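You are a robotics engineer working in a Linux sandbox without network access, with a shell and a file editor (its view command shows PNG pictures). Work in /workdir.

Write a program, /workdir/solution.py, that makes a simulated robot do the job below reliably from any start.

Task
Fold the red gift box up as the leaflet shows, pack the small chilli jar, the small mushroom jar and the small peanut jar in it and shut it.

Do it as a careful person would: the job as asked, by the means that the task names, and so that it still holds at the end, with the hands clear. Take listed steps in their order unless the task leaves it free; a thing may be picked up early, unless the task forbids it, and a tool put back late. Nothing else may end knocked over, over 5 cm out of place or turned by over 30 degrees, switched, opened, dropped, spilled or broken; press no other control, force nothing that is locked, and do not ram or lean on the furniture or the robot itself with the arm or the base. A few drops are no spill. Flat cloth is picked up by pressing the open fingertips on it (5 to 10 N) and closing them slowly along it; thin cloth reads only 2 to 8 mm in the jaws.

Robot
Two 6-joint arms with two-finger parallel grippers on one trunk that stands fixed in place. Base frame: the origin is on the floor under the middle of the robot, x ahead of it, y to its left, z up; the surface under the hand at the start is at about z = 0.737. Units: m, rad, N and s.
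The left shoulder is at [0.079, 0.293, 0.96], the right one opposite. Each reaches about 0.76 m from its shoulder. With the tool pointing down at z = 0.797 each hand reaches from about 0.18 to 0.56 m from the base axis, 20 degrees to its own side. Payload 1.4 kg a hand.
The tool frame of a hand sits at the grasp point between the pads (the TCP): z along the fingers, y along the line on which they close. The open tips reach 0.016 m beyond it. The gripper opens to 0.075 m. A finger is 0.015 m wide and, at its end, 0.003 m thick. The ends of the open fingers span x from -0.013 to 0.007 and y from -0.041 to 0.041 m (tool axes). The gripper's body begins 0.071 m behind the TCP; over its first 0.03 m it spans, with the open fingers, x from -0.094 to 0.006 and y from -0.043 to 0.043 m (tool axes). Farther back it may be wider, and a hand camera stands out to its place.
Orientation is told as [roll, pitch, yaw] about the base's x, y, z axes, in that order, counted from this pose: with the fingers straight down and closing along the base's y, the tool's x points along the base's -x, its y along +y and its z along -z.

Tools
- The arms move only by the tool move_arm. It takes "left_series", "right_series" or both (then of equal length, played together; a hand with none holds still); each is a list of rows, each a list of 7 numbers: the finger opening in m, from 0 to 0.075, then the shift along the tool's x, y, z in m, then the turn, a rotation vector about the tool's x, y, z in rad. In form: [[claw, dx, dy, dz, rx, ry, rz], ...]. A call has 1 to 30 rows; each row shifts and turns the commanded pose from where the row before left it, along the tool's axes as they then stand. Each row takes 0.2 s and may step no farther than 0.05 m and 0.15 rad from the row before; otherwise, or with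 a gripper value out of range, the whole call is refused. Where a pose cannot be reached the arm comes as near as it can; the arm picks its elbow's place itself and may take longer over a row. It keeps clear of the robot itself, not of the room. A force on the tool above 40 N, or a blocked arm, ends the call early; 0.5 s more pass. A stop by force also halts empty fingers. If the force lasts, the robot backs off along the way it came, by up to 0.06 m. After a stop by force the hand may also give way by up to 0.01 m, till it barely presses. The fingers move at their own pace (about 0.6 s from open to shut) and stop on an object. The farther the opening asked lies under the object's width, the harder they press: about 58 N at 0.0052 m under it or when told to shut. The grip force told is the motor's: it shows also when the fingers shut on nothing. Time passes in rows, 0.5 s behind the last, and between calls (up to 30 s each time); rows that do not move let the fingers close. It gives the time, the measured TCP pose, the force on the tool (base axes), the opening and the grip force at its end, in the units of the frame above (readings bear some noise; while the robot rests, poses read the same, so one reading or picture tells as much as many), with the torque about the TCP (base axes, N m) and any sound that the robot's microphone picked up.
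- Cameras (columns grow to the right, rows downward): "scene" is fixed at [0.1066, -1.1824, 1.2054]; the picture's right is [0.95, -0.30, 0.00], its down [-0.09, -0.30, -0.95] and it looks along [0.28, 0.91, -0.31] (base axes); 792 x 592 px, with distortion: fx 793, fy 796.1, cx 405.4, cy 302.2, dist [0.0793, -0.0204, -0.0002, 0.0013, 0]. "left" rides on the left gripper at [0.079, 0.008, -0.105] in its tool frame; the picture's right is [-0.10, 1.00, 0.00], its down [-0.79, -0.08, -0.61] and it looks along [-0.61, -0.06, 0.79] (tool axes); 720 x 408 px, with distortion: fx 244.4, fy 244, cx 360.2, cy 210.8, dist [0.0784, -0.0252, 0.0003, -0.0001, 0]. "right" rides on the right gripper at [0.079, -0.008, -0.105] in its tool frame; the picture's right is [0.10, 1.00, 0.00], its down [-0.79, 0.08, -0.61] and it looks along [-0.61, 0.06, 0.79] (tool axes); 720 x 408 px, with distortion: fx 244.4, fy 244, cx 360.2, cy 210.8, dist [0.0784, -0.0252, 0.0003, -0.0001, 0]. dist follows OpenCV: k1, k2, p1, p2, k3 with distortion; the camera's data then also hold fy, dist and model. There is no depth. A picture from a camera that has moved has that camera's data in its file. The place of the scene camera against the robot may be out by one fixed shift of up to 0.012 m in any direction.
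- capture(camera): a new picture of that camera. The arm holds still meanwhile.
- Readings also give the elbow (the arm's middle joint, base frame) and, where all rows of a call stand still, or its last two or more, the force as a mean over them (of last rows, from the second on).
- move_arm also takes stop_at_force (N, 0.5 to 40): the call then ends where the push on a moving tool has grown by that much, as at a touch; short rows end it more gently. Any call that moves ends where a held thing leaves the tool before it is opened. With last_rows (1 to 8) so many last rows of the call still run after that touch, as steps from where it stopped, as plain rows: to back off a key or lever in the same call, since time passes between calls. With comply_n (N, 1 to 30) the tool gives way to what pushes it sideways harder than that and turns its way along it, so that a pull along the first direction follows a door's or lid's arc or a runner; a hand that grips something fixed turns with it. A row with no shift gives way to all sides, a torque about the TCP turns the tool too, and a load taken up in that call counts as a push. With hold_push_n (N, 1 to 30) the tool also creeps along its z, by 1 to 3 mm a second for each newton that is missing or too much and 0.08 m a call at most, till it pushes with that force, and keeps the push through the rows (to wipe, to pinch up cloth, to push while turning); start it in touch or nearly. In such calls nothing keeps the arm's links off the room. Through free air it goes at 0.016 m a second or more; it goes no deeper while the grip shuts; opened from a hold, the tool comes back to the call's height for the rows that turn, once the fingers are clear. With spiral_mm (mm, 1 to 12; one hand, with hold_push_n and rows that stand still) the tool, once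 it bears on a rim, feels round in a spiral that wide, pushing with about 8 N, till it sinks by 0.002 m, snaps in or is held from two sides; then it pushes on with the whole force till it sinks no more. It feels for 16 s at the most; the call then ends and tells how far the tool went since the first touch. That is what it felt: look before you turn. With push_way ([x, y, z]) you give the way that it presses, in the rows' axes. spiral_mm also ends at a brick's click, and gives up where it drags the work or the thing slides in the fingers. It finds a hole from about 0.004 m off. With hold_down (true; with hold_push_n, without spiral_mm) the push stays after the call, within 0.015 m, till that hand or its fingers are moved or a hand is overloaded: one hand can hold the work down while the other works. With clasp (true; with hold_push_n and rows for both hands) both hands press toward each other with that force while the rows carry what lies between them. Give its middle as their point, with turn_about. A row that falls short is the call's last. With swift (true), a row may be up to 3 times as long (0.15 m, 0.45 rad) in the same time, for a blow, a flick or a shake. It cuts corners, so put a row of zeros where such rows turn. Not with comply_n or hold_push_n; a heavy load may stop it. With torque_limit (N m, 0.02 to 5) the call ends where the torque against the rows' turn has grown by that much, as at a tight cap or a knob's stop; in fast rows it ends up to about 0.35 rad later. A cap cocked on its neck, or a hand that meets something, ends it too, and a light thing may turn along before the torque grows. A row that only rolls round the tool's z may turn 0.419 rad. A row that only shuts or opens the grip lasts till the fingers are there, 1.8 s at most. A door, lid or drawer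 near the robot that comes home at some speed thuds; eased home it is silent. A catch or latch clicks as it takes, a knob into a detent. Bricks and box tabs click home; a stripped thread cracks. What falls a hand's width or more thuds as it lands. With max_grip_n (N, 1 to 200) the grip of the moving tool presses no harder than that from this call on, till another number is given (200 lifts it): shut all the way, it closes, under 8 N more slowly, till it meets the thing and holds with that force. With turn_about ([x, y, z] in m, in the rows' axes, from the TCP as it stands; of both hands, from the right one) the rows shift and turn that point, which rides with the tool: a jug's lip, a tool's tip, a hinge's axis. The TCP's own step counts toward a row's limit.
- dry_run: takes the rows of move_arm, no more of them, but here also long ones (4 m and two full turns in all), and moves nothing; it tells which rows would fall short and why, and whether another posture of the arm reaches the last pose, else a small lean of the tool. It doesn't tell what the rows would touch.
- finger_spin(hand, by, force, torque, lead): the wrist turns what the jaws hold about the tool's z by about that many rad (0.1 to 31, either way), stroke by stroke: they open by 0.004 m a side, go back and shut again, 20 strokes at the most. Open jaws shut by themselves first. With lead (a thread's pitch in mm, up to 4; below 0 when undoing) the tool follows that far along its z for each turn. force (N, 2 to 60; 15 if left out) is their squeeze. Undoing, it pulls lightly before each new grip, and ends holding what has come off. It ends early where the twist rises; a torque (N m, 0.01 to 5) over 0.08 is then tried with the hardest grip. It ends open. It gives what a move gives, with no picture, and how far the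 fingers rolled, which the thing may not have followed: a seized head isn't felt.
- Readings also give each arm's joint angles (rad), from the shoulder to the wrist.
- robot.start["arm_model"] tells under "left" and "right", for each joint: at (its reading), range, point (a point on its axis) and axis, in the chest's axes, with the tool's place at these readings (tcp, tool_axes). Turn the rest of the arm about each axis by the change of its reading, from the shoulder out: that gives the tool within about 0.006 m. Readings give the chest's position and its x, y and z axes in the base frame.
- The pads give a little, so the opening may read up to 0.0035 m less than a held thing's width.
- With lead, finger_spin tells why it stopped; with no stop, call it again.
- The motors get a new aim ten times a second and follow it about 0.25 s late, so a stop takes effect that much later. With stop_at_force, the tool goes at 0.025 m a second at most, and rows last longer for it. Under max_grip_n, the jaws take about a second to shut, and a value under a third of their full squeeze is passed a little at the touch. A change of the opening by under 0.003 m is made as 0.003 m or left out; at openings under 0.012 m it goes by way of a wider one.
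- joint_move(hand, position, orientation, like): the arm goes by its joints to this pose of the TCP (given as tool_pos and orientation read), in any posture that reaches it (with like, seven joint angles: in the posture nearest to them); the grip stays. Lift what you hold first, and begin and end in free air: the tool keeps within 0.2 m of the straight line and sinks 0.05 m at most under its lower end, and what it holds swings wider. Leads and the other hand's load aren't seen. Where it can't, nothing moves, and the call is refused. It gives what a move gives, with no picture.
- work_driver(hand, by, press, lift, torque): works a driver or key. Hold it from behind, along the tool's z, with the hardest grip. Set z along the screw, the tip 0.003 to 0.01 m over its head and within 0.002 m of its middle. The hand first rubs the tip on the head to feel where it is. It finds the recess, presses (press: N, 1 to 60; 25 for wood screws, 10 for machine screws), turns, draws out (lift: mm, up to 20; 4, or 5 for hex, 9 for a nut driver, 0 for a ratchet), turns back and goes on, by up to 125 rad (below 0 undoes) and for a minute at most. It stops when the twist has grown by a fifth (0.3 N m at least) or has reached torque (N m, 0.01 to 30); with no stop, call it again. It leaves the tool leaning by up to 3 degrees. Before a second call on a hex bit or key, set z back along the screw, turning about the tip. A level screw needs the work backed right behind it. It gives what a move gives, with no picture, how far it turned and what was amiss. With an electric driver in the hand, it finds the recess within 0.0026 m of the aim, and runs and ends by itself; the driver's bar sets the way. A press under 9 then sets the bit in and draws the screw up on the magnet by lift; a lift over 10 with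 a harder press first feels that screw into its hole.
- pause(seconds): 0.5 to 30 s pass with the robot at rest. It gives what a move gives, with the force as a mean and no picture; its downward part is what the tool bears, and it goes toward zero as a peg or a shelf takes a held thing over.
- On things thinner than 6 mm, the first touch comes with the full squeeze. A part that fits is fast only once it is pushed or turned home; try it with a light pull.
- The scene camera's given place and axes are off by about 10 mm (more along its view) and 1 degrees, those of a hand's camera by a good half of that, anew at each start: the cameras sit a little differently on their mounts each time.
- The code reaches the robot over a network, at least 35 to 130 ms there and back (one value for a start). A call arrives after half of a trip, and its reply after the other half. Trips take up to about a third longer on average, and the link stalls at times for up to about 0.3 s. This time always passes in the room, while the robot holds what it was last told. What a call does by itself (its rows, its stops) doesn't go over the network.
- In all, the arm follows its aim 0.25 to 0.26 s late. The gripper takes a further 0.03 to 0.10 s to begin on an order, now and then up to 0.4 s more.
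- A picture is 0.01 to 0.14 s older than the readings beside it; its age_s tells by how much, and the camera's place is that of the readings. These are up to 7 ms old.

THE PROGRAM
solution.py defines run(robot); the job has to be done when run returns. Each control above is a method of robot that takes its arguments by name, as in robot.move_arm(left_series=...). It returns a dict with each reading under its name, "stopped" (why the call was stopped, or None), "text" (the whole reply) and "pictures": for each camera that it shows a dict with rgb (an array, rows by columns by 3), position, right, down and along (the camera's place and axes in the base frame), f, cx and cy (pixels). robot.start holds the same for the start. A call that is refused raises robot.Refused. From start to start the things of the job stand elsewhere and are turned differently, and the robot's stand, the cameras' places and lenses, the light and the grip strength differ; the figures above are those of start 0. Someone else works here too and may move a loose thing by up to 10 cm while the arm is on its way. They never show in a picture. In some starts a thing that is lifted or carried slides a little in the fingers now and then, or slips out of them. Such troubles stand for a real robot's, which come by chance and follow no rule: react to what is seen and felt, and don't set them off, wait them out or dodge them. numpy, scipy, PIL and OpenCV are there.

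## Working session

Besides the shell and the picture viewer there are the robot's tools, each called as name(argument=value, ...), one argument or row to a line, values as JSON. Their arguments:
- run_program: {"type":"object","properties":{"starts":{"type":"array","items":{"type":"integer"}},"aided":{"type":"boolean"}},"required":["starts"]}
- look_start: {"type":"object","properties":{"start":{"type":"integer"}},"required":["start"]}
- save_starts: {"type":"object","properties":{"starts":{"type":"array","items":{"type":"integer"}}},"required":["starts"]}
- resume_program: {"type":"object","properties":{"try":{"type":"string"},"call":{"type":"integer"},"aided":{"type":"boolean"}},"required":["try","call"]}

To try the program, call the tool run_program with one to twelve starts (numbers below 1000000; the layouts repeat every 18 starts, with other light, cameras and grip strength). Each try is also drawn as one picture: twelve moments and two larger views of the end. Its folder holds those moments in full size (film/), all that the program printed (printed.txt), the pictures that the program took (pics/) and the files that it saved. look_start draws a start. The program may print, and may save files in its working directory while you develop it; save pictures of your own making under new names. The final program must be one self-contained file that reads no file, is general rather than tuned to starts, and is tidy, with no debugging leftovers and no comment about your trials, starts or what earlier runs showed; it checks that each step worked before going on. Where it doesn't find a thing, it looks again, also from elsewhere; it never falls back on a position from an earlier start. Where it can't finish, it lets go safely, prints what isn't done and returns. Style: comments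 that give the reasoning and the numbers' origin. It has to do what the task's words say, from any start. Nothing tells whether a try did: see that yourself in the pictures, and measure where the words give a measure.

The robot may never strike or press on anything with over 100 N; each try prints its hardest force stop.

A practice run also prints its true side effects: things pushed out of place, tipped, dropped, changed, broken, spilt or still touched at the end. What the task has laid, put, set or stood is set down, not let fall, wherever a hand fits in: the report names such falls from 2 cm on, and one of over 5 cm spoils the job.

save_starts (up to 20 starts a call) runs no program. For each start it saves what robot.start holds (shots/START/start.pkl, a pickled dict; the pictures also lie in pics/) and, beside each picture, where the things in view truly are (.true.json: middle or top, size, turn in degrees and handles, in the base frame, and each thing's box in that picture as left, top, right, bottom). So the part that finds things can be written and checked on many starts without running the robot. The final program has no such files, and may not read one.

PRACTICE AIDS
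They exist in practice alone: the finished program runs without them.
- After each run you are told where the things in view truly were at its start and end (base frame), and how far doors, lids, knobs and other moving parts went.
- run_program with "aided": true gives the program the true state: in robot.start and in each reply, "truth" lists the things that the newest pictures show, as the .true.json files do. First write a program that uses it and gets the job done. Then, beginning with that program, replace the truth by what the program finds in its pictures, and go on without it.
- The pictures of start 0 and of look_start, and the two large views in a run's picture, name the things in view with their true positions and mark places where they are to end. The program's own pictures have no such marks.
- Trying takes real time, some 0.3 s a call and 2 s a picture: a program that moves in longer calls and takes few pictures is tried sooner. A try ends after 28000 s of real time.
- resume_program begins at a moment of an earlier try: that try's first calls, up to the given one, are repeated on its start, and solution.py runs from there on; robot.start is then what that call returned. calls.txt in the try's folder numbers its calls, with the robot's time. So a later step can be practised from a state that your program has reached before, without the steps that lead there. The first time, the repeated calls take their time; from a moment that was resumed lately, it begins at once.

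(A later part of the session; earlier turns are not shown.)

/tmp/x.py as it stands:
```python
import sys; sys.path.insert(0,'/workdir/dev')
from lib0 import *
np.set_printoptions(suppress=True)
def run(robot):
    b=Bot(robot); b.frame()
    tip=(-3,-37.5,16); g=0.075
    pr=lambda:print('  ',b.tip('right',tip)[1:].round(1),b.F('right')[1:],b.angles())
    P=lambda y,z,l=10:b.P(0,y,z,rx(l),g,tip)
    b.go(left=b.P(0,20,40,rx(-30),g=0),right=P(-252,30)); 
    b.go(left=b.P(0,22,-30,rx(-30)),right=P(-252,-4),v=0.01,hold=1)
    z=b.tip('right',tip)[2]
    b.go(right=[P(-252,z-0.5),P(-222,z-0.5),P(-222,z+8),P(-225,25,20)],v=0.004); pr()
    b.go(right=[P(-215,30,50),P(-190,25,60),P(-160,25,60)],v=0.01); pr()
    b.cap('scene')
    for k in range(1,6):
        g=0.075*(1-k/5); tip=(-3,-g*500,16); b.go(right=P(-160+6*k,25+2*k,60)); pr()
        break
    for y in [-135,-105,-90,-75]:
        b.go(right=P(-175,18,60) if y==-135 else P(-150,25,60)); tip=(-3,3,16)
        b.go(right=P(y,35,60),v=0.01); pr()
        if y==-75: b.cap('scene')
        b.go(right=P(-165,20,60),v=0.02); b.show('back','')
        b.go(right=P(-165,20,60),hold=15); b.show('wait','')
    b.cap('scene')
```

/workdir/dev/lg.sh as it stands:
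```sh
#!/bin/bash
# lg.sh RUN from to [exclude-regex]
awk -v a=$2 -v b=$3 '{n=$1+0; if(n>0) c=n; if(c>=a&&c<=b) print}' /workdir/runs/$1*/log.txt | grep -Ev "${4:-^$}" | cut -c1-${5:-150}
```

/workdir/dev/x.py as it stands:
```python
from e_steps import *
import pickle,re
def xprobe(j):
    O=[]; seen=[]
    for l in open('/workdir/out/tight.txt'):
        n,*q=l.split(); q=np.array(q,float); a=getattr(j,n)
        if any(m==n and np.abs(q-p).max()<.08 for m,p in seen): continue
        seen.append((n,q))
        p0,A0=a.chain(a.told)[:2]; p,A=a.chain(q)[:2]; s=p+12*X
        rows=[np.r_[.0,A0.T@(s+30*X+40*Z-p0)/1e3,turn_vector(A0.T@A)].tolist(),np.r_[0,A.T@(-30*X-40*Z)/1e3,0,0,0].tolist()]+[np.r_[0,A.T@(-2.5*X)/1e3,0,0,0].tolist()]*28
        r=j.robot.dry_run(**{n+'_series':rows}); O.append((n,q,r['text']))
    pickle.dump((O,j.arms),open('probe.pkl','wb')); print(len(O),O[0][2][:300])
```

run_program(
  starts=[19,35,20,23,24,31],
  aided=true,
)

```text
start 19: the program ran to its end; ended at 912 s after 627 calls; force stops 0; side effects: gift peanut was dropped, not set down; small peanut jar was let fall 5 cm into its place; picture: runs/093_start19/film.png
truly, at the start (base frame, m): red gift box middle [0.379, 0.052, 0.749], turned -111.0 degrees; small chilli jar middle [0.373, 0.349, 0.767], turned 21.0 degrees; red gift box inside top [0.383, 0.051, 0.751], turned -111.0 degrees; small mushroom jar middle [0.726, 0.118, 0.767], turned -60.0 degrees; small peanut jar middle [0.432, -0.334, 0.767], turned 82.0 degrees; red gift box front wall middle [0.292, 0.087, 0.749], turned to 0.0 degrees (shut 90.0, open 0.0); red gift box left front ear middle [0.34, 0.205, 0.749], turned to -0.0 degrees (shut 90.0, open 0.0); red gift box right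 wall top middle [0.316, -0.108, 0.749], turned to 0.0 degrees (shut 90.0, open 0.0); red gift box right inner wall middle [0.303, -0.14, 0.749], turned to 0.0 degrees (shut 90.0, open 0.0); red gift box right outer wall middle [0.329, -0.074, 0.749], turned to 0.0 degrees (shut 90.0, open 0.0); red gift box left outer wall middle [0.429, 0.179, 0.749], turned to 0.0 degrees (shut 90.0, open 0.0); red gift box left wall top middle [0.442, 0.212, 0.749], turned to 0.0 degrees (shut 90.0, open 0.0); red gift box right front ear middle [0.246, -0.032, 0.749], turned to -0.0 degrees (shut 90.0, open 0.0); red gift box right back ear middle [0.419, -0.1, 0.749], turned to 0.0 degrees (shut 90.0, open 0.0); red gift box left inner wall middle [0.455, 0.245, 0.749], turned to 0.0 degrees (shut 90.0, open 0.0); red gift box back wall middle [0.467, 0.018, 0.749], turned to -0.0 degrees (shut 90.0, open 0.0)
truly, at the end (base frame, m): red gift box middle [0.399, 0.001, 0.749], turned -89.0 degrees; small chilli jar middle [0.382, 0.4, 0.767], turned 29.0 degrees; red gift box inside top [0.403, 0.001, 0.751], turned -89.0 degrees; small mushroom jar middle [0.608, 0.183, 0.767], turned -56.0 degrees; small peanut jar middle [0.398, -0.057, 0.77], turned 87.0 degrees; red gift box left lid wing middle [0.458, 0.118, 0.875], turned to -1.4 degrees (shut 90.0, open 0.0); red gift box right lid wing middle [0.461, -0.115, 0.875], turned to -1.3 degrees (shut 90.0, open 0.0); red gift box left wall top middle [0.397, 0.101, 0.814], turned to 92.0 degrees (shut 90.0, open 0.0); red gift box right wall top middle [0.4, -0.099, 0.814], turned to 92.3 degrees (shut 90.0, open 0.0); red gift box left outer wall middle [0.397, 0.104, 0.782], turned to 89.6 degrees (shut 90.0, open 0.0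); red gift box left back ear middle [0.432, 0.101, 0.781], turned to 89.5 degrees (shut 90.0, open 0.0); red gift box left inner wall middle [0.398, 0.097, 0.782], turned to 87.4 degrees (shut 90.0, open 0.0); red gift box right outer wall middle [0.4, -0.103, 0.782], turned to 89.6 degrees (shut 90.0, open 0.0); red gift box right inner wall middle [0.4, -0.096, 0.782], turned to 87.1 degrees (shut 90.0, open 0.0); red gift box right back ear middle [0.434, -0.099, 0.781], turned to 89.5 degrees (shut 90.0, open 0.0); red gift box tuck flap middle [0.456, 0.001, 0.963], turned to -0.0 degrees (shut 90.0, open 0.0)
truly, parts that move: red gift box front wall turns from 90 (shut) to 0 (open) degrees: 0 at the start, 0 to 137.2 on the way, 89.4 at the end; red gift box left front ear turns from 90 (shut) to 0 (open) degrees: -0 at the start, -4 to 172 on the way, 89.5 at the end; red gift box right wall top turns from 90 (shut) to 0 (open) degrees: 0 at the start, -0.1 to 99.7 on the way, 92.3 at the end; red gift box right inner wall turns from 90 (shut) to 0 (open) degrees: 0 at the start, 0 to 110.9 on the way, 87.1 at the end; red gift box right outer wall turns from 90 (shut) to 0 (open) degrees: 0 at the start, -5.1 to 90.4 on the way, 89.6 at the end; red gift box left outer wall turns from 90 (shut) to 0 (open) degrees: 0 at the start, -3.2 to 90.4 on the way, 89.6 at the end; red gift box left wall top turns from 90 (shut) to 0 (open) degrees: 0 at the start, -0.3 to 99.5 on the way, 92 at the end; red gift box right front ear turns from 90 (shut) to 0 (open) degrees: -0 at the start, -3.1 to 172 on the way, 89.5 at the end
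Could not move the jars aside: the mushroom jar cannot be moved out of the way. Trying again.
45 fail the mushroom jar cannot be moved out of the way clear_table:134 park:131 Le(2,1,-3)F(-2,-2,4) Re(1,-2,-1)F(-1,0,2)
Could not fold the right wall: the walls slipped back. Trying again.
337 fail the walls slipped back right_side:391 draw_front:272 Le(1,0,0)F(-0,-0,-18) Re(-2,-1,-0)F(0,0,0) fw=88 bw=88 lfe=91 lbe=91
Could not fold the right wall: the walls slipped back. Trying again.
374 fail the walls slipped back right_side:391 draw_front:272 Le(1,-1,0)F(-0,0,-18) Re(-0,-1,1)F(0,0,-0) fw=85 bw=89 lfe=90 box(-1,0,0,0,0)
Could not pack the jars: the hand has no jar. Trying again.
526 fail the hand has no jar pack:152 stow:41 stow:156 set_down:104 Le(-2,0,-1)F(0,0,1) Re(-0,1,-1)F(1,-0,-1)
560 fail the hand has no jar pack:152 stow:41 stow:156 set_down:104 Le(-2,2,-2)F(1,-1,-1) Re(-0,0,-0)F(0,-0,-0) box(12,-3,0,4,0)
593 fail the hand has no jar pack:152 stow:41 stow:156 set_down:104 Le(-2,2,-1)F(1,-1,-2) Re(-1,-2,-1)F(1,1,-1) box(1,-0,0,0,0)
Failed('the peanut jar was not found') [('work', 224), ('recover', 119), ('recover', 208), ('seek_jars', 61), ('seek_jars', 44)]
626 fail Le(-0,0,-1)F(0,-0,-0) Re(-1,-2,-1)F(1,1,-1) box(0,2,0,1,0)

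start 35: the program ran to its end; ended at 1261 s after 918 calls; force stops 7, the hardest at 80 N; side effects: none; picture: runs/093_start35/film.png
truly, at the start (base frame, m): red gift box middle [0.252, -0.152, 0.746], turned -94.0 degrees; small chilli jar middle [0.243, 0.198, 0.764], turned 48.0 degrees; red gift box inside top [0.256, -0.153, 0.748], turned -94.0 degrees; small mushroom jar middle [0.437, 0.044, 0.764], turned 142.0 degrees; small peanut jar middle [0.316, -0.466, 0.764], turned -3.0 degrees; red gift box left wall top middle [0.264, 0.019, 0.746], turned to 0.0 degrees (shut 90.0, open 0.0); red gift box left inner wall middle [0.267, 0.054, 0.746], turned to 0.0 degrees (shut 90.0, open 0.0); red gift box right back ear middle [0.335, -0.286, 0.746], turned to 0.0 degrees (shut 90.0, open 0.0); red gift box left outer wall middle [0.262, -0.017, 0.746], turned to 0.0 degrees (shut 90.0, open 0.0); red gift box right outer wall middle [0.242, -0.288, 0.746], turned to 0.0 degrees (shut 90.0, open 0.0); red gift box right wall top middle [0.239, -0.324, 0.746], turned to 0.0 degrees (shut 90.0, open 0.0); red gift box left back ear middle [0.354, -0.032, 0.746], turned to 0.0 degrees (shut 90.0, open 0.0); red gift box right inner wall middle [0.237, -0.359, 0.746], turned to 0.0 degrees (shut 90.0, open 0.0); red gift box right lid wing middle [0.43, -0.282, 0.746], turned to 0.0 degrees (shut 90.0, open 0.0); red gift box left front ear middle [0.169, -0.018, 0.746], turned to -0.0 degrees (shut 90.0, open 0.0); red gift box back wall middle [0.346, -0.159, 0.746], turned to -0.0 degrees (shut 90.0, open 0.0)
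truly, at the end (base frame, m): red gift box middle [0.388, 0.004, 0.746], turned -91.0 degrees; small chilli jar middle [0.381, 0.398, 0.764], turned 153.0 degrees; red gift box inside top [0.392, 0.004, 0.748], turned -91.0 degrees; small mushroom jar middle [0.607, 0.178, 0.764], turned 157.0 degrees; small peanut jar middle [0.316, -0.466, 0.764], turned -3.0 degrees; red gift box right inner wall middle [0.385, -0.171, 0.788], turned to 0.0 degrees (shut 90.0, open 0.0); red gift box left front ear middle [0.348, 0.107, 0.783], turned to 85.5 degrees (shut 90.0, open 0.0); red gift box right front ear middle [0.338, -0.112, 0.781], turned to 50.6 degrees (shut 90.0, open 0.0); red gift box left inner wall middle [0.392, 0.211, 0.747], turned to 0.2 degrees (shut 90.0, open 0.0); red gift box right wall top middle [0.385, -0.165, 0.753], turned to 76.5 degrees (shut 90.0, open 0.0); red gift box left wall top middle [0.392, 0.176, 0.747], turned to -0.2 degrees (shut 90.0, open 0.0); red gift box left outer wall middle [0.391, 0.14, 0.746], turned to 0.4 degrees (shut 90.0, open 0.0); red gift box right outer wall middle [0.386, -0.132, 0.748], turned to 2.9 degrees (shut 90.0, open 0.0); red gift box left back ear middle [0.455, 0.104, 0.788], turned to 88.5 degrees (shut 90.0, open 0.0); red gift box right back ear middle [0.451, -0.098, 0.788], turned to 88.4 degrees (shut 90.0, open 0.0); red gift box left lid wing middle [0.538, 0.118, 0.838], turned to 0.0 degrees (shut 90.0, open 0.0)
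truly, parts that move: red gift box left wall top turns from 90 (shut) to 0 (open) degrees: 0 at the start, -0.3 to 1 on the way, -0.2 at the end; red gift box left inner wall turns from 90 (shut) to 0 (open) degrees: 0 at the start, 0 to 1.4 on the way, 0.2 at the end; red gift box right back ear turns from 90 (shut) to 0 (open) degrees: 0 at the start, 0 to 172 on the way, 88.4 at the end; red gift box left outer wall turns from 90 (shut) to 0 (open) degrees: 0 at the start, -2.1 to 2.3 on the way, 0.4 at the end; red gift box right outer wall turns from 90 (shut) to 0 (open) degrees: 0 at the start, -3.6 to 18 on the way, 2.9 at the end; red gift box right wall top turns from 90 (shut) to 0 (open) degrees: 0 at the start, -0.1 to 148.1 on the way, 76.5 at the end; red gift box left back ear turns from 90 (shut) to 0 (open) degrees: 0 at the start, 0 to 172 on the way, 88.5 at the end; red gift box right inner wall turns from 90 (shut) to 0 (open) degrees: 0 at the start, -0.7 to 12.3 on the way, 0 at the end
Could not move the jars aside: the mushroom jar is no longer where it was. Trying again.
42 fail the mushroom jar is no longer where it was clear_table:134 park:125 pick:73 Le(1,-2,3)F(0,0,-1) Re(-4,1,-5)F(1,-0,1)
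Could not fold the right wall: the tabs of the right wall did not click home. Trying again.
464 fail the tabs of the right wall did not click home right_side:392 fold_side:361 seat_side:344 Le(4,2,1)F(-4,0,-14) Re(-1,-0,0)F(0,-0,0) fw=82 bw=88 lbe=90 rfe=55 row=3 rwt=79 box(-3,-1,0,-0,0)
Could not fold the right wall: the tabs of the right wall did not click home. Trying again.
611 fail the tabs of the right wall did not click home right_side:392 fold_side:361 seat_side:344 Le(3,-0,1)F(-2,0,-16) Re(-2,-0,-3)F(0,-1,2) fw=80 bw=87 lfe=90 lbe=90 rfe=55 rwt=75
Could not fold the right wall: the tabs of the right wall did not click home. Trying again.
762 fail the tabs of the right wall did not click home right_side:392 fold_side:361 seat_side:344 Le(5,1,3)F(-4,0,-14) Re(1,-0,-1)F(0,-0,1) fw=72 bw=86 lfe=87 rfe=51 rwt=77
Could not fold the right wall: the tabs of the right wall did not click home. Trying again.
908 fail the tabs of the right wall did not click home right_side:392 fold_side:361 seat_side:344 Le(3,1,3)F(-2,-0,-16) Re(0,1,-3)F(0,-1,2) fw=79 bw=85 lfe=88 rfe=50 box(-6,-3,0,0,0)
Failed('it failed again and again') [('work', 217)]
917 fail Le(-2,-1,-1)F(0,1,2) Re(-0,1,-2)F(0,-1,1)

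start 20: the program ran to its end; ended at 813 s after 551 calls; force stops 1, the hardest at 40 N; side effects: none; picture: runs/093_start20/film.png
truly, at the start (base frame, m): red gift box middle [0.242, -0.063, 0.743], turned -82.0 degrees; small chilli jar middle [0.31, 0.267, 0.761], turned 21.0 degrees; red gift box inside top [0.246, -0.062, 0.745], turned -82.0 degrees; small mushroom jar middle [0.528, 0.196, 0.761], turned 116.0 degrees; small peanut jar middle [0.367, -0.528, 0.761], turned 73.0 degrees; red gift box left outer wall middle [0.224, 0.072, 0.743], turned to 0.0 degrees (shut 90.0, open 0.0); red gift box left back ear middle [0.317, 0.076, 0.743], turned to 0.0 degrees (shut 90.0, open 0.0); red gift box left wall top middle [0.219, 0.108, 0.743], turned to 0.0 degrees (shut 90.0, open 0.0); red gift box left inner wall middle [0.214, 0.143, 0.743], turned to 0.0 degrees (shut 90.0, open 0.0); red gift box back wall middle [0.336, -0.05, 0.743], turned to -0.0 degrees (shut 90.0, open 0.0); red gift box right back ear middle [0.351, -0.176, 0.743], turned to 0.0 degrees (shut 90.0, open 0.0); red gift box left lid wing middle [0.412, 0.078, 0.743], turned to 0.0 degrees (shut 90.0, open 0.0); red gift box right wall top middle [0.266, -0.233, 0.743], turned to 0.0 degrees (shut 90.0, open 0.0); red gift box right outer wall middle [0.261, -0.197, 0.743], turned to 0.0 degrees (shut 90.0, open 0.0); red gift box right inner wall middle [0.27, -0.268, 0.743], turned to 0.0 degrees (shut 90.0, open 0.0); red gift box right lid wing middle [0.444, -0.152, 0.743], turned to 0.0 degrees (shut 90.0, open 0.0)
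truly, at the end (base frame, m): red gift box middle [0.408, -0.008, 0.743], turned -85.0 degrees; red gift box left wall top middle [0.399, 0.091, 0.808], turned to 91.1 degrees (shut 90.0, open 0.0); red gift box right wall top middle [0.416, -0.108, 0.808], turned to 90.8 degrees (shut 90.0, open 0.0); red gift box left outer wall middle [0.399, 0.095, 0.776], turned to 89.6 degrees (shut 90.0, open 0.0); red gift box right outer wall middle [0.416, -0.112, 0.776], turned to 89.6 degrees (shut 90.0, open 0.0); red gift box left lid wing middle [0.4, 0.083, 0.782], turned to 90.5 degrees (shut 90.0, open 0.0); red gift box right lid wing middle [0.416, -0.099, 0.782], turned to 91.7 degrees (shut 90.0, open 0.0); red gift box left inner wall middle [0.399, 0.088, 0.776], turned to 88.3 degrees (shut 90.0, open 0.0); red gift box right inner wall middle [0.416, -0.104, 0.776], turned to 88.6 degrees (shut 90.0, open 0.0); red gift box lid middle [0.408, -0.008, 0.806], turned to 91.1 degrees (shut 90.0, open 0.0); red gift box front wall middle [0.346, -0.014, 0.776], turned to 89.3 degrees (shut 90.0, open 0.0); red gift box back wall middle [0.468, -0.003, 0.776], turned to 91.1 degrees (shut 90.0, open 0.0)
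truly, parts that move: red gift box left outer wall turns from 90 (shut) to 0 (open) degrees: 0 at the start, -2.7 to 90.4 on the way, 89.6 at the end; red gift box left back ear turns from 90 (shut) to 0 (open) degrees: 0 at the start, 0 to 172 on the way, 89.6 at the end; red gift box left wall top turns from 90 (shut) to 0 (open) degrees: 0 at the start, -0.3 to 99.2 on the way, 91.1 at the end; red gift box left inner wall turns from 90 (shut) to 0 (open) degrees: 0 at the start, 0 to 109 on the way, 88.3 at the end; red gift box back wall turns from 90 (shut) to 0 (open) degrees: -0 at the start, -0 to 91.2 on the way, 91.1 at the end; red gift box right back ear turns from 90 (shut) to 0 (open) degrees: 0 at the start, 0 to 172 on the way, 89.6 at the end; red gift box left lid wing turns from 90 (shut) to 0 (open) degrees: 0 at the start, -1.5 to 172 on the way, 90.5 at the end; red gift box right wall top turns from 90 (shut) to 0 (open) degrees: 0 at the start, -0.3 to 96.4 on the way, 90.8 at the end
Could not raise the back wall: a move ended early: stopped in row 1 (left hand): the force on the tool passed its limit at 40 N (the readings are from after the stop); the commanded pose is now the measured one. Trying again.
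79 fail a move ended early: stopped in row 1 (left hand): the force on the tool passed its limit at 40 N (the readings are from after the stop); the commanded raise_back:92 lift_by_ear:71 bear_on:88 move:274 Le(-1,3,2)F(1,-3,-5) Re(2,-2,-0)F(-0,1,-1)
DONE 551 1471

start 23: the program ran to its end; ended at 976 s after 743 calls; force stops 7, the hardest at 78 N; side effects: none; picture: runs/093_start23/film.png
truly, at the start (base frame, m): red gift box middle [0.315, -0.113, 0.734], turned -82.0 degrees; small chilli jar middle [0.35, 0.149, 0.752], turned -139.0 degrees; red gift box inside top [0.319, -0.113, 0.735], turned -82.0 degrees; small mushroom jar middle [0.4, 0.254, 0.752], turned -143.0 degrees; small peanut jar middle [0.372, -0.415, 0.752], turned 155.0 degrees; red gift box left inner wall middle [0.286, 0.092, 0.734], turned to 0.0 degrees (shut 90.0, open 0.0); red gift box left wall top middle [0.291, 0.057, 0.734], turned to 0.0 degrees (shut 90.0, open 0.0); red gift box left outer wall middle [0.296, 0.021, 0.734], turned to 0.0 degrees (shut 90.0, open 0.0); red gift box left back ear middle [0.389, 0.026, 0.734], turned to 0.0 degrees (shut 90.0, open 0.0); red gift box left front ear middle [0.206, 0.0, 0.734], turned to -0.0 degrees (shut 90.0, open 0.0); red gift box left lid wing middle [0.484, 0.028, 0.734], turned to 0.0 degrees (shut 90.0, open 0.0); red gift box front wall middle [0.222, -0.126, 0.734], turned to 0.0 degrees (shut 90.0, open 0.0); red gift box right outer wall middle [0.334, -0.248, 0.734], turned to 0.0 degrees (shut 90.0, open 0.0); red gift box right front ear middle [0.241, -0.252, 0.734], turned to 0.0 degrees (shut 90.0, open 0.0); red gift box right wall top middle [0.339, -0.283, 0.734], turned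 to 0.0 degrees (shut 90.0, open 0.0); red gift box back wall middle [0.408, -0.1, 0.734], turned to 0.0 degrees (shut 90.0, open 0.0)
truly, at the end (base frame, m): red gift box middle [0.377, -0.088, 0.734], turned -89.0 degrees; small chilli jar middle [0.383, 0.4, 0.752], turned -94.0 degrees; red gift box inside top [0.381, -0.088, 0.735], turned -89.0 degrees; small mushroom jar middle [0.538, 0.332, 0.752], turned -132.0 degrees; small peanut jar middle [0.372, -0.415, 0.752], turned 155.0 degrees; red gift box right inner wall middle [0.38, -0.26, 0.777], turned to 75.3 degrees (shut 90.0, open 0.0); red gift box right front ear middle [0.33, -0.197, 0.773], turned to 72.2 degrees (shut 90.0, open 0.0); red gift box right wall top middle [0.38, -0.259, 0.744], turned to 10.8 degrees (shut 90.0, open 0.0); red gift box right outer wall middle [0.379, -0.224, 0.738], turned to 7.7 degrees (shut 90.0, open 0.0); red gift box right back ear middle [0.451, -0.197, 0.773], turned to 68.6 degrees (shut 90.0, open 0.0); red gift box front wall middle [0.304, -0.089, 0.764], turned to 68.2 degrees (shut 90.0, open 0.0); red gift box left inner wall middle [0.375, 0.119, 0.734], turned to 0.0 degrees (shut 90.0, open 0.0); red gift box right lid wing middle [0.54, -0.202, 0.81], turned to 0.0 degrees (shut 90.0, open 0.0); red gift box left wall top middle [0.375, 0.084, 0.734], turned to -0.2 degrees (shut 90.0, open 0.0); red gift box left front ear middle [0.328, 0.014, 0.773], turned to 83.9 degrees (shut 90.0, open 0.0); red gift box back wall middle [0.466, -0.087, 0.753], turned to 35.3 degrees (shut 90.0, open 0.0)
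truly, parts that move: red gift box left inner wall turns from 90 (shut) to 0 (open) degrees: 0 at the start, -0.1 to 1.3 on the way, 0 at the end; red gift box left wall top turns from 90 (shut) to 0 (open) degrees: 0 at the start, -0.3 to 1 on the way, -0.2 at the end; red gift box left outer wall turns from 90 (shut) to 0 (open) degrees: 0 at the start, -1.7 to 2.8 on the way, 0.1 at the end; red gift box left back ear turns from 90 (shut) to 0 (open) degrees: 0 at the start, 0 to 172 on the way, 86.4 at the end; red gift box left front ear turns from 90 (shut) to 0 (open) degrees: -0 at the start, -4.2 to 172 on the way, 83.9 at the end; red gift box left lid wing turns from 90 (shut) to 0 (open) degrees: 0 at the start, 0 to 0 on the way, 0 at the end; red gift box front wall turns from 90 (shut) to 0 (open) degrees: 0 at the start, 0 to 137 on the way, 68.2 at the end; red gift box right outer wall turns from 90 (shut) to 0 (open) degrees: 0 at the start, -4.1 to 50.9 on the way, 7.7 at the end
Could not fold the right wall: the walls slipped back. Trying again.
326 fail the walls slipped back right_side:391 draw_front:272 Le(-0,-2,0)F(-0,1,-17) Re(2,-2,-0)F(-0,1,-1) fw=84 bw=87 lfe=90 lbe=90 rbe=88 box(-1,-0,0,1,0)
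Could not fold the right wall: the tabs of the right wall did not click home. Trying again.
509 fail the tabs of the right wall did not click home right_side:392 fold_side:361 seat_side:344 Le(4,-0,3)F(-3,1,-14) Re(-2,3,-1)F(1,-2,2) fw=73 bw=83 lfe=87 rfe=57 rwt=26 rlw=-0
Could not fold the right wall: a panel does not come up from the table. Trying again.
675 fail a panel does not come up from the table right_side:392 fold_side:359 raise_side:276 pry:56 Le(4,-3,3)F(-2,0,-16) Re(-2,3,-1)F(1,-2,2) bw=83 lfe=88 rfe=53 row=22 rwt=28
Could not fold the right wall: a move ended early: stopped in row 2 (right hand): the force on the tool passed its limit at 43 N (the readings are from after the stop); the commanded pose is now the measured one. Trying again.
732 fail a move ended early: stopped in row 2 (right hand): the force on the tool passed its limit at 43 N (the readings are from after the stop); the commande right_side:389 slide:128 bear_on:89 move:274 Le(-2,-1,3)F(0,-0,-9) Re(-8,1,62)F(1,0,-41) fw=68 bw=34 lbe=86 rfe=72 rbe=69 row=-0 rwt=10 riw=80 box(-5,-18,0,-1,1)
Failed('it failed again and again') [('work', 217)]
742 fail Le(1,-1,-3)F(-0,1,2) Re(3,-0,-0)F(-0,0,-0)

start 24: the program ran to its end; ended at 837 s after 603 calls; force stops 0; side effects: none; picture: runs/093_start24/film.png
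truly, at the start (base frame, m): red gift box middle [0.424, 0.042, 0.744], turned -100.0 degrees; small chilli jar middle [0.552, 0.414, 0.762], turned -179.0 degrees; red gift box inside top [0.428, 0.041, 0.745], turned -100.0 degrees; small mushroom jar middle [0.415, 0.327, 0.762], turned 114.0 degrees; small peanut jar middle [0.597, -0.227, 0.762], turned -14.0 degrees; red gift box left front ear middle [0.355, 0.183, 0.744], turned to -0.0 degrees (shut 90.0, open 0.0); red gift box left inner wall middle [0.46, 0.246, 0.744], turned to 0.0 degrees (shut 90.0, open 0.0); red gift box left wall top middle [0.454, 0.211, 0.744], turned to 0.0 degrees (shut 90.0, open 0.0); red gift box left outer wall middle [0.448, 0.176, 0.744], turned to 0.0 degrees (shut 90.0, open 0.0); red gift box front wall middle [0.332, 0.058, 0.744], turned to 0.0 degrees (shut 90.0, open 0.0); red gift box left back ear middle [0.537, 0.152, 0.744], turned to 0.0 degrees (shut 90.0, open 0.0); red gift box right inner wall middle [0.389, -0.162, 0.744], turned to 0.0 degrees (shut 90.0, open 0.0); red gift box back wall middle [0.517, 0.026, 0.744], turned to -0.0 degrees (shut 90.0, open 0.0); red gift box right wall top middle [0.395, -0.127, 0.744], turned to 0.0 degrees (shut 90.0, open 0.0); red gift box right front ear middle [0.311, -0.068, 0.744], turned to -0.0 degrees (shut 90.0, open 0.0); red gift box left lid wing middle [0.629, 0.125, 0.744], turned to 0.0 degrees (shut 90.0, open 0.0)
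truly, at the end (base frame, m): red gift box middle [0.416, -0.024, 0.744], turned -87.0 degrees; red gift box right wall top middle [0.422, -0.124, 0.809], turned to 91.1 degrees (shut 90.0, open 0.0); red gift box left wall top middle [0.411, 0.076, 0.809], turned to 90.9 degrees (shut 90.0, open 0.0); red gift box right outer wall middle [0.422, -0.128, 0.776], turned to 89.6 degrees (shut 90.0, open 0.0); red gift box right lid wing middle [0.422, -0.115, 0.782], turned to 91.7 degrees (shut 90.0, open 0.0); red gift box right inner wall middle [0.422, -0.121, 0.777], turned to 88.3 degrees (shut 90.0, open 0.0); red gift box left outer wall middle [0.41, 0.079, 0.776], turned to 89.6 degrees (shut 90.0, open 0.0); red gift box left lid wing middle [0.411, 0.067, 0.782], turned to 90.4 degrees (shut 90.0, open 0.0); red gift box left inner wall middle [0.411, 0.072, 0.777], turned to 88.5 degrees (shut 90.0, open 0.0); red gift box lid middle [0.417, -0.024, 0.806], turned to 91.0 degrees (shut 90.0, open 0.0); red gift box front wall middle [0.355, -0.028, 0.776], turned to 89.2 degrees (shut 90.0, open 0.0); red gift box back wall middle [0.477, -0.021, 0.776], turned to 91.2 degrees (shut 90.0, open 0.0)
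truly, parts that move: red gift box left front ear turns from 90 (shut) to 0 (open) degrees: -0 at the start, -3.6 to 172 on the way, 89.5 at the end; red gift box left inner wall turns from 90 (shut) to 0 (open) degrees: 0 at the start, 0 to 100.2 on the way, 88.5 at the end; red gift box left wall top turns from 90 (shut) to 0 (open) degrees: 0 at the start, -0.3 to 99.6 on the way, 90.9 at the end; red gift box left outer wall turns from 90 (shut) to 0 (open) degrees: 0 at the start, -1.5 to 90.4 on the way, 89.6 at the end; red gift box front wall turns from 90 (shut) to 0 (open) degrees: 0 at the start, 0 to 137.1 on the way, 89.2 at the end; red gift box left back ear turns from 90 (shut) to 0 (open) degrees: 0 at the start, 0 to 172 on the way, 89.6 at the end; red gift box right inner wall turns from 90 (shut) to 0 (open) degrees: 0 at the start, 0 to 108.6 on the way, 88.3 at the end; red gift box back wall turns from 90 (shut) to 0 (open) degrees: -0 at the start, -0 to 91.2 on the way, 91.2 at the end
Could not move the jars aside: a move ended early: stopped in row 3 (left hand): the held thing left the tool; the commanded pose is now the measured one. Trying again.
22 fail a move ended early: stopped in row 3 (left hand): the held thing left the tool; the commanded pose is now the measured one clear_table:134 park:126 carry:92 move:274 Le(-0,-1,-4)F(-2,-0,4) Re(-7,9,-1)F(0,0,1)
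DONE 603 1545

start 31: the program ran to its end; ended at 951 s after 630 calls; force stops 0; side effects: none; picture: runs/093_start31/film.png
truly, at the start (base frame, m): red gift box middle [0.314, 0.066, 0.737], turned -116.0 degrees; small chilli jar middle [0.433, 0.374, 0.755], turned -180.0 degrees; red gift box inside top [0.318, 0.064, 0.738], turned -116.0 degrees; small mushroom jar middle [0.529, 0.299, 0.755], turned -15.0 degrees; small peanut jar middle [0.352, -0.324, 0.755], turned -136.0 degrees; red gift box right outer wall middle [0.254, -0.056, 0.737], turned to 0.0 degrees (shut 90.0, open 0.0); red gift box right wall top middle [0.238, -0.088, 0.737], turned to 0.0 degrees (shut 90.0, open 0.0); red gift box right inner wall middle [0.222, -0.12, 0.737], turned to 0.0 degrees (shut 90.0, open 0.0); red gift box right back ear middle [0.34, -0.09, 0.737], turned to 0.0 degrees (shut 90.0, open 0.0); red gift box left inner wall middle [0.406, 0.251, 0.737], turned to 0.0 degrees (shut 90.0, open 0.0); red gift box left front ear middle [0.287, 0.221, 0.737], turned to -0.0 degrees (shut 90.0, open 0.0); red gift box left wall top middle [0.39, 0.22, 0.737], turned to 0.0 degrees (shut 90.0, open 0.0); red gift box right front ear middle [0.174, -0.007, 0.737], turned to -0.0 degrees (shut 90.0, open 0.0); red gift box left outer wall middle [0.374, 0.187, 0.737], turned to 0.0 degrees (shut 90.0, open 0.0); red gift box back wall middle [0.398, 0.024, 0.737], turned to -0.0 degrees (shut 90.0, open 0.0); red gift box front wall middle [0.23, 0.107, 0.737], turned to 0.0 degrees (shut 90.0, open 0.0)
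truly, at the end (base frame, m): red gift box middle [0.406, -0.006, 0.737], turned -86.0 degrees; small chilli jar middle [0.421, 0.039, 0.758], turned 173.0 degrees; red gift box inside top [0.41, -0.005, 0.738], turned -86.0 degrees; small mushroom jar middle [0.384, -0.007, 0.758], turned -10.0 degrees; small peanut jar middle [0.428, -0.05, 0.758], turned -107.0 degrees; red gift box left lid wing middle [0.449, 0.089, 0.866], turned to 91.6 degrees (shut 90.0, open 0.0); red gift box right lid wing middle [0.461, -0.093, 0.866], turned to 91.9 degrees (shut 90.0, open 0.0); red gift box right wall top middle [0.412, -0.106, 0.802], turned to 90.1 degrees (shut 90.0, open 0.0); red gift box left wall top middle [0.399, 0.094, 0.802], turned to 90.7 degrees (shut 90.0, open 0.0); red gift box right outer wall middle [0.413, -0.109, 0.77], turned to 89.6 degrees (shut 90.0, open 0.0); red gift box left outer wall middle [0.399, 0.098, 0.77], turned to 89.6 degrees (shut 90.0, open 0.0); red gift box right inner wall middle [0.412, -0.102, 0.77], turned to 89.2 degrees (shut 90.0, open 0.0); red gift box left inner wall middle [0.4, 0.091, 0.77], turned to 88.7 degrees (shut 90.0, open 0.0); red gift box left back ear middle [0.434, 0.097, 0.769], turned to 89.5 degrees (shut 90.0, open 0.0); red gift box tuck flap middle [0.467, -0.001, 0.94], turned to 56.9 degrees (shut 90.0, open 0.0); red gift box front wall middle [0.345, -0.01, 0.769], turned to 90.2 degrees (shut 90.0, open 0.0)
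truly, parts that move: red gift box right outer wall turns from 90 (shut) to 0 (open) degrees: 0 at the start, -5.6 to 90.4 on the way, 89.6 at the end; red gift box right wall top turns from 90 (shut) to 0 (open) degrees: 0 at the start, -0.1 to 98.4 on the way, 90.1 at the end; red gift box right inner wall turns from 90 (shut) to 0 (open) degrees: 0 at the start, 0 to 105.8 on the way, 89.2 at the end; red gift box right back ear turns from 90 (shut) to 0 (open) degrees: 0 at the start, 0 to 172 on the way, 89.5 at the end; red gift box left inner wall turns from 90 (shut) to 0 (open) degrees: 0 at the start, 0 to 105.9 on the way, 88.7 at the end; red gift box left front ear turns from 90 (shut) to 0 (open) degrees: -0 at the start, -4.2 to 172 on the way, 89.5 at the end; red gift box left wall top turns from 90 (shut) to 0 (open) degrees: 0 at the start, -0.3 to 99.2 on the way, 90.7 at the end; red gift box right front ear turns from 90 (shut) to 0 (open) degrees: -0 at the start, -3.8 to 171.6 on the way, 89.5 at the end
Failed('it failed again and again') [('work', 217)]
629 fail Le(0,-1,2)F(0,0,0) Re(-1,1,-1)F(0,-1,1)
```

```bash
cd /workdir
for s in 35 23; do echo "--- $s"; awk '/== fold the right wall/{p++} p' runs/093_start$s/log.txt | cut -c1-150 | head -$((s==35?30:42)); done; echo; tail -22 runs/093_start31/log.txt | cut -c1-150
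```

```text
--- 35
303 == fold the right wall t=711/437 fw=61 bw=24 lfe=88 lbe=88
308 pinch 2.1 Re(2,1,-0)F(0,0,1) bw=34
314 drawn Re(7,3,8)F(2,1,-8) bw=89 box(-3,3,0,-0,0)
316 track (384,2,-0) e(-0.9,-0.8,-0.1) fw=62/61 bw=87/89 l=6/6 0.5s
322 drawn Le(-2,-0,-1)F(4,-0,-15) fw=58 box(1,1,0,0,0)
324 drawn Le(-3,1,3)F(5,-2,-15)
325 eased Le(-1,-1,0)F(2,-0,-8)
329 backed Le(1,-1,2)F(-2,1,-6) lfe=85
330 pinch 2.1 Le(0,-0,2)F(-1,0,-9) lfe=89
335 track (386,5,-1) e(1.2,2.3,-0.1) fw=88/86 bw=89/89 l=5/6 0.6s
339 down Le(0,1,0)F(0,-0,-18) Re(0,-1,0)F(-0,0,-4) fw=86 rfe=69 box(-1,-2,0,0,0)
340 push Re(-0,-3,0)F(-0,6,-3)
341 pry 7 Re(0,-0,-1)F(-0,5,1) row=3
342 pry 18 Re(0,-1,2)F(-0,6,-0) rwt=8 riw=8
343 pry 68 Re(1,-13,-6)F(0,5,-2) row=9 rwt=35 riw=12 box(2,1,0,2,1)
347 track (390,9,1) e(2.4,3.0,-0.4) fw=88/86 bw=88/89 l=6/6 rwt=12 0.6s
351 down Re(1,-1,0)F(-0,0,-4) row=-1 rwt=14 riw=1 box(-3,-3,0,0,0)
352 push Re(0,2,0)F(-0,6,-3)
353 pry 7 Re(0,4,3)F(-0,6,-2) rwt=22 riw=4
354 pry 18 Re(0,12,3)F(-0,4,-1) rwt=32 riw=10
355 pry 68 Re(-2,-17,-11)F(1,6,-0) low=2 row=13 box(-0,0,0,2,2)
359 track (391,12,2) e(2.3,3.2,-0.2) fw=88/86 bw=88/89 l=7/6 rwt=13 0.5s
362 raise Re(1,-1,4)F(-0,1,-0) row=2 rwt=18 riw=3 box(-3,-3,0,-0,0)
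363 raise Re(1,2,-2)F(-1,1,0) row=15 rwt=26 riw=6
364 raise Re(0,-4,-3)F(0,3,-0) row=18 rwt=54 riw=12
365 raise Re(-1,-1,-1)F(0,2,-1) rwt=58 riw=11
366 raise Re(-2,-4,-6)F(0,2,-1) rwt=80
367 roll 68.0 68.0 Re(-5,-4,-2)F(2,4,-4) row=13 rwt=113
368 roll 68.0 67.8 Re(-4,-2,-2)F(2,2,-3) rfe=85 row=2 rwt=138
369 roll 58.0 58.0 Re(-4,-7,-6)F(2,3,-4) rfe=90 row=6 rwt=140
--- 23
277 == fold the right wall t=636/384 fw=61 bw=27 lfe=89 lbe=88
286 pinch 2.0 Re(-0,0,2)F(-1,0,-3) bw=35 rbe=90
290 drawn Re(0,-0,1)F(-1,0,1) bw=86 box(4,0,0,-1,0)
292 track (390,0,-1) e(-1.3,-1.1,-0.5) fw=62/61 bw=84/86 l=6/5 0.6s
297 drawn Re(3,1,2)F(-2,0,-1) box(1,2,0,0,0)
299 track (390,1,-0) e(-0.6,-1.5,-0.1) fw=61/62 bw=85/87 l=7/5 0.5s
304 drawn Re(4,2,4)F(-2,1,-4)
306 track (389,1,-1) e(-0.4,-1.6,-0.2) fw=62/62 bw=85/87 l=6/5 0.4s
313 drawn Le(2,-3,1)F(3,-0,-16) Re(5,2,5)F(-2,1,-4) fw=64
315 drawn Le(-4,-1,3)F(7,-1,-17)
316 eased Le(-1,-1,0)F(2,-0,-8)
320 backed Le(-1,-0,3)F(-0,1,-8)
321 pinch 2.0 Le(-1,1,3)F(-1,1,-7) lbe=90
326 track (391,3,-1) e(1.2,0.4,-0.6) fw=78/84 bw=86/87 l=5/5 0.7s
326 fail the walls slipped back right_side:391 draw_front:272 Le(-0,-2,0)F(-0,1,-17) Re(2,-2,-0)F(-0,1,-1) fw=84 bw=87 lfe=90 lbe=90 rbe=88 box(-1,-0,
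335 track (387,3,-2) e(-0.1,0.3,-0.1) fw=80 bw=45 l=4 rlw=0/2 1.4s
335 == fold the right wall t=749/442 fw=77 bw=45 lfe=82 lbe=88 rfe=68
344 pinch 2.0 Re(-0,1,0)F(0,-0,0) rbe=90
349 drawn Re(0,-0,0)F(-1,0,0) bw=87 box(2,1,0,-0,0)
351 track (389,3,-2) e(0.3,-0.4,0.1) fw=80/77 bw=87/87 l=5/5 rlw=-0/2 0.6s
357 drawn Le(4,-3,2)F(0,-1,-12) lfe=84 box(-0,1,0,-0,0)
359 drawn Le(0,-1,3)F(3,-1,-15)
360 eased Le(-0,1,0)F(1,-1,-8)
364 backed Le(2,-1,2)F(-3,1,-6)
365 pinch 2.0 Le(2,-0,2)F(-3,0,-6) lfe=90
370 track (390,4,-3) e(2.1,0.5,-0.6) fw=91/88 bw=87/87 l=4/5 rlw=1/2 0.5s
375 down Le(0,-1,-1)F(-0,0,-17) Re(2,-1,1)F(0,0,-3) fw=88 lbe=90 rbe=88 box(-2,-1,0,1,0)
376 push Re(1,-4,1)F(-0,6,-3)
377 pry 7 Re(0,-0,0)F(-0,5,1) row=3
378 pry 18 Re(0,-1,-0)F(-0,5,1) rwt=6 riw=6
379 pry 68 Re(-2,-12,-7)F(1,5,-0) row=10 rwt=33 riw=12 box(1,2,0,2,1)
383 track (394,7,-1) e(2.4,1.3,-0.4) fw=91/89 bw=87/87 l=5/5 rwt=10 rlw=1/2 0.7s
390 down Re(-2,-2,1)F(0,-0,-3) row=-0 rwt=14 riw=1 box(-2,-1,0,0,0)
391 push Re(-2,1,1)F(0,6,-2)
392 pry 7 Re(0,3,1)F(-0,6,1) rwt=19 riw=4
393 pry 18 Re(0,18,2)F(0,3,1) row=5 rwt=29 riw=9
394 pry 68 Re(0,11,-7)F(0,1,1) row=11 rwt=56 riw=12
398 track (392,8,-1) e(0.8,1.6,-0.3) fw=91/89 bw=86/87 l=6/4 rwt=23 rlw=-1/-0 0.6s
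401 raise Re(-3,3,3)F(1,-0,0) row=0 rwt=25 riw=1 rlw=-0 box(-1,-1,0,0,0)
402 raise Re(0,0,-1)F(0,1,0) row=10 rwt=35 riw=4
403 raise Re(3,3,3)F(-0,0,-0) row=-0 rwt=25 riw=-1
404 raise Re(1,-1,-2)F(1,2,-2)

559 track (404,-1,3) e(1.6,1.4,0.6) l=0 f=11 3.3s
559 == fold the flap t=1510/812 bw=89 l=-5 f=50 box(-2,-1,0,-1,0)
563 pinch 2.5 Le(-2,2,-2)F(1,-1,-1)
566 track (403,-2,2) e(-0.3,1.1,-0.3) l=1/-5 f=12 1.5s
570 pinch 2.2 Le(-1,-2,1)F(-0,1,-15) Re(7,1,6)F(-1,1,-2) f=21 box(0,-1,0,0,0)
573 flap Re(-2,-1,0)F(7,4,-3) bw=85 l=-21 f=102
582 track (404,-2,4) e(1.3,1.0,1.1) l=-5 f=18 3.5s
582 == fold the flap t=1612/856 bw=89 l=-6 f=53
586 pinch 2.5 Le(-1,-0,-0)F(0,1,1)
589 track (404,-1,3) e(1.2,1.9,-0.5) l=-2/-6 f=19 1.6s
593 pinch 2.2 Le(-1,-4,2)F(-0,2,-14) Re(5,1,7)F(-2,-0,-2) fw=90 l=-8 f=26
597 flap Re(0,-0,-2)F(7,4,-2) bw=85 l=-22 f=104
606 track (403,-5,4) e(1.1,-1.3,-0.0) l=-5 f=16 3.7s
606 == fold the flap t=1724/903 bw=89 l=-8 f=54 box(-1,1,0,0,0)
610 pinch 2.5 Le(-2,1,-0)F(0,0,0)
613 track (404,-4,4) e(2.0,0.8,-0.4) l=-5/-8 f=16 1.5s
617 pinch 2.2 Le(-1,-3,2)F(0,1,-15) Re(4,0,9)F(-1,0,-1) l=-11 f=24 box(-2,-1,0,0,0)
620 flap Re(0,0,-2)F(5,2,-2) bw=85 l=-25 f=105
629 track (405,-5,4) e(2.2,0.0,-0.4) l=-5 f=19 3.4s
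629 == fold the flap t=1828/947 bw=89 l=-9 f=57
Failed('it failed again and again') [('work', 217)]
629 fail Le(0,-1,2)F(0,0,0) Re(-1,1,-1)F(0,-1,1)
```

```bash
cd /workdir && python3 dev/off.py "draw_back draw_front raise_side(R)" X=387 fw=61 bw=35 be=89 fe=89 l=6 far=14 | cut -c1-230; grep -h "##.*force" runs/093_start{35,23}/log.txt | cut -c1-110; ls runs/093_start35/*.pkl | sed 's/.*\///' | grep -E '^c3[0-4]' | tr '\n' ' '
```

```text
draw_front:253 {'fw': 61, 'lfe': 90} L:lfe/f-14=13
draw_front:253 {'fw': 61, 'lfe': 90} L:lfe/rail=4
draw_front:253 {'fw': 61, 'lfe': 90} L:lfe/rail=-2 L:low/f+-7=10
draw_front:254 {'fw': 61, 'lfe': 90} L:lfe/rail=-1 L:plat/cam=29
draw_front:256 {'fw': 80, 'lfe': 90} L:lfe/rail=-2 L:fw/rail=12
draw_front:256 {'fw': 97, 'lfe': 90} L:fw/rail=7 L:lfe/rail=-1
draw_front:262 {'fw': 97, 'lfe': 90} L:fw/rail=5
draw_front:262 {'fw': 97, 'lfe': 90} L:fw/rail=2 L:lfe/rail=-2
draw_front:267 {'fw': 97, 'lfe': 90} L:plat/cam=38
draw_front:269  R:rfe/f+-6=11
pry:40 {'rwt': 0} R:riw/f--5=7
pry:45 {'rwt': 0} R:riw/f-1=-1
pry:49 {'rwt': 68} R:rlw/rail=-2
pry:51 {'rwt': 34} R:riw/f-1=-2
raise_side:284  R:riw/f-9=12
raise_side:287 {'row': 15, 'rwt': 24, 'riw': 8} R:riw/f24=-6
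raise_side:287 {'row': 40, 'rwt': 25, 'riw': 8} R:riw/f20=-3
raise_side:287 {'row': 65, 'rwt': 25, 'riw': 8} R:riw/f+16=-4
raise_side:287 {'row': 86, 'rwt': 27, 'riw': 8} R:riw/f+0=-2
    ## 412 move_arm 582.7 stopped in row 2 (right hand): the force on the tool passed its limit at 80 N (the r
    ## 559 move_arm 778.3 stopped in row 1 (right hand): the force on the tool passed its limit at 72 N (the r
    ## 668 move_arm 923.1 stopped in row 1 (right hand): the force on the tool passed its limit at 48 N (the r
    ## 715 move_arm 988.8 stopped in row 1 (right hand): the force on the tool passed its limit at 45 N (the r
    ## 754 move_arm 1042.3 stopped in row 1 (right hand): the force on the tool passed its limit at 62 N (the 
    ## 853 move_arm 1171.9 stopped in row 1 (right hand): the force on the tool passed its limit at 55 N (the 
    ## 864 move_arm 1188.0 stopped in row 2 (right hand): the force on the tool passed its limit at 41 N (the 
    ## 415 move_arm 541.7 stopped in row 1 (right hand): the force on the tool passed its limit at 46 N (the r
    ## 490 move_arm 643.8 stopped in row 1 (right hand): the force on the tool passed its limit at 64 N (the r
    ## 501 move_arm 659.2 stopped in row 1 (right hand): the force on the tool passed its limit at 78 N (the r
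    ## 577 move_arm 757.1 stopped in row 1 (right hand): the force on the tool passed its limit at 47 N (the r
    ## 608 move_arm 796.4 stopped in row 1 (right hand): the force on the tool passed its limit at 72 N (the r
    ## 619 move_arm 811.8 stopped in row 2 (right hand): the force on the tool passed its limit at 67 N (the r
    ## 732 move_arm 963.1 stopped in row 2 (right hand): the force on the tool passed its limit at 43 N (the r
c302_left_fold-left-ears-in.pkl c303_right_fold-left-ears-in.pkl c315_right_fold-right-wall.pkl c316_left_fold-right-wall.pkl c334_left_fold-right-wall.pkl c335_right_fold-right-wall.pkl c346_left_fold-right-wall.pkl c347_right_fold-right-wall.pkl 
```

```bash
cd /workdir && dev/lg.sh 093_start35 235 303 '^$' 140 | grep -v "ear [369]0\|ear 120"; cat dev/p.py; python3 dev/p.py 093_start35/316 093_start35/335 093_start35/303 093_start23/326
```

```text
241 track (388,-0,-0) e(-0.3,0.1,0.4) fw=69 bw=40 l=9 rfe=9/9 rbe=26/28 1.4s
241 == fold the right ears in t=587/344 fw=69 bw=43 lfe=-1 rfe=9 box(0,-0,0,-0,0)
254 ear 150 Re(-3,-3,-2)F(-0,1,-1) fw=65 rfe=150
255 ear 176 Re(1,-2,-0)F(-1,1,-1) fw=63 rfe=172
265 ear 150 Re(0,-1,3)F(3,2,-3) bw=38 rbe=147
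266 ear 176 Re(3,-1,2)F(3,2,-4) bw=30 rbe=172
272 track (387,-0,0) e(-1.3,0.1,0.7) fw=64 bw=32 l=9 rfe=88/89 rbe=89/88 1.2s
272 == fold the left ears in t=648/391 fw=63 bw=30 rfe=89 rbe=88
285 ear 150 Le(-2,3,-2)F(-0,-1,-1) fw=64 lfe=155
286 ear 176 Le(3,2,1)F(-0,-2,-3) fw=60 lfe=172
296 ear 150 Le(-2,3,0)F(2,-2,-3) bw=36 lbe=150
297 ear 176 Le(2,4,1)F(4,-3,-5) bw=24 lbe=172
303 track (388,0,0) e(-0.4,-0.3,0.3) fw=62 bw=33 l=5 lfe=86/88 lbe=92/88 1.3s
303 == fold the right wall t=711/437 fw=61 bw=24 lfe=88 lbe=88
import pickle,glob,sys,cv2,numpy as np
sys.path[:0]=['/workdir/dev','/workdir/src']
import harness,common
ims=[]
for a in sys.argv[1:]:
    run,n=a.split('/')[:2]
    c=pickle.load(open(glob.glob(f'/workdir/runs/{run}*/c{int(n):03d}_*')[0],'rb')); im=c['pic']['rgb'][...,::-1]
    if a.count('/')>1: x,y,w=map(int,a.split('/')[2].split(',')); im=cv2.resize(im[y:y+int(w*408/720),x:x+w],(720,408),interpolation=cv2.INTER_CUBIC)
    im=cv2.resize(im,(int(im.shape[1]*408/im.shape[0]),408)); ims.append(np.pad(im,((0,0),(0,720-im.shape[1]),(0,0))))
common.sheet(ims,'/workdir/out/a.png',cols=2)
```

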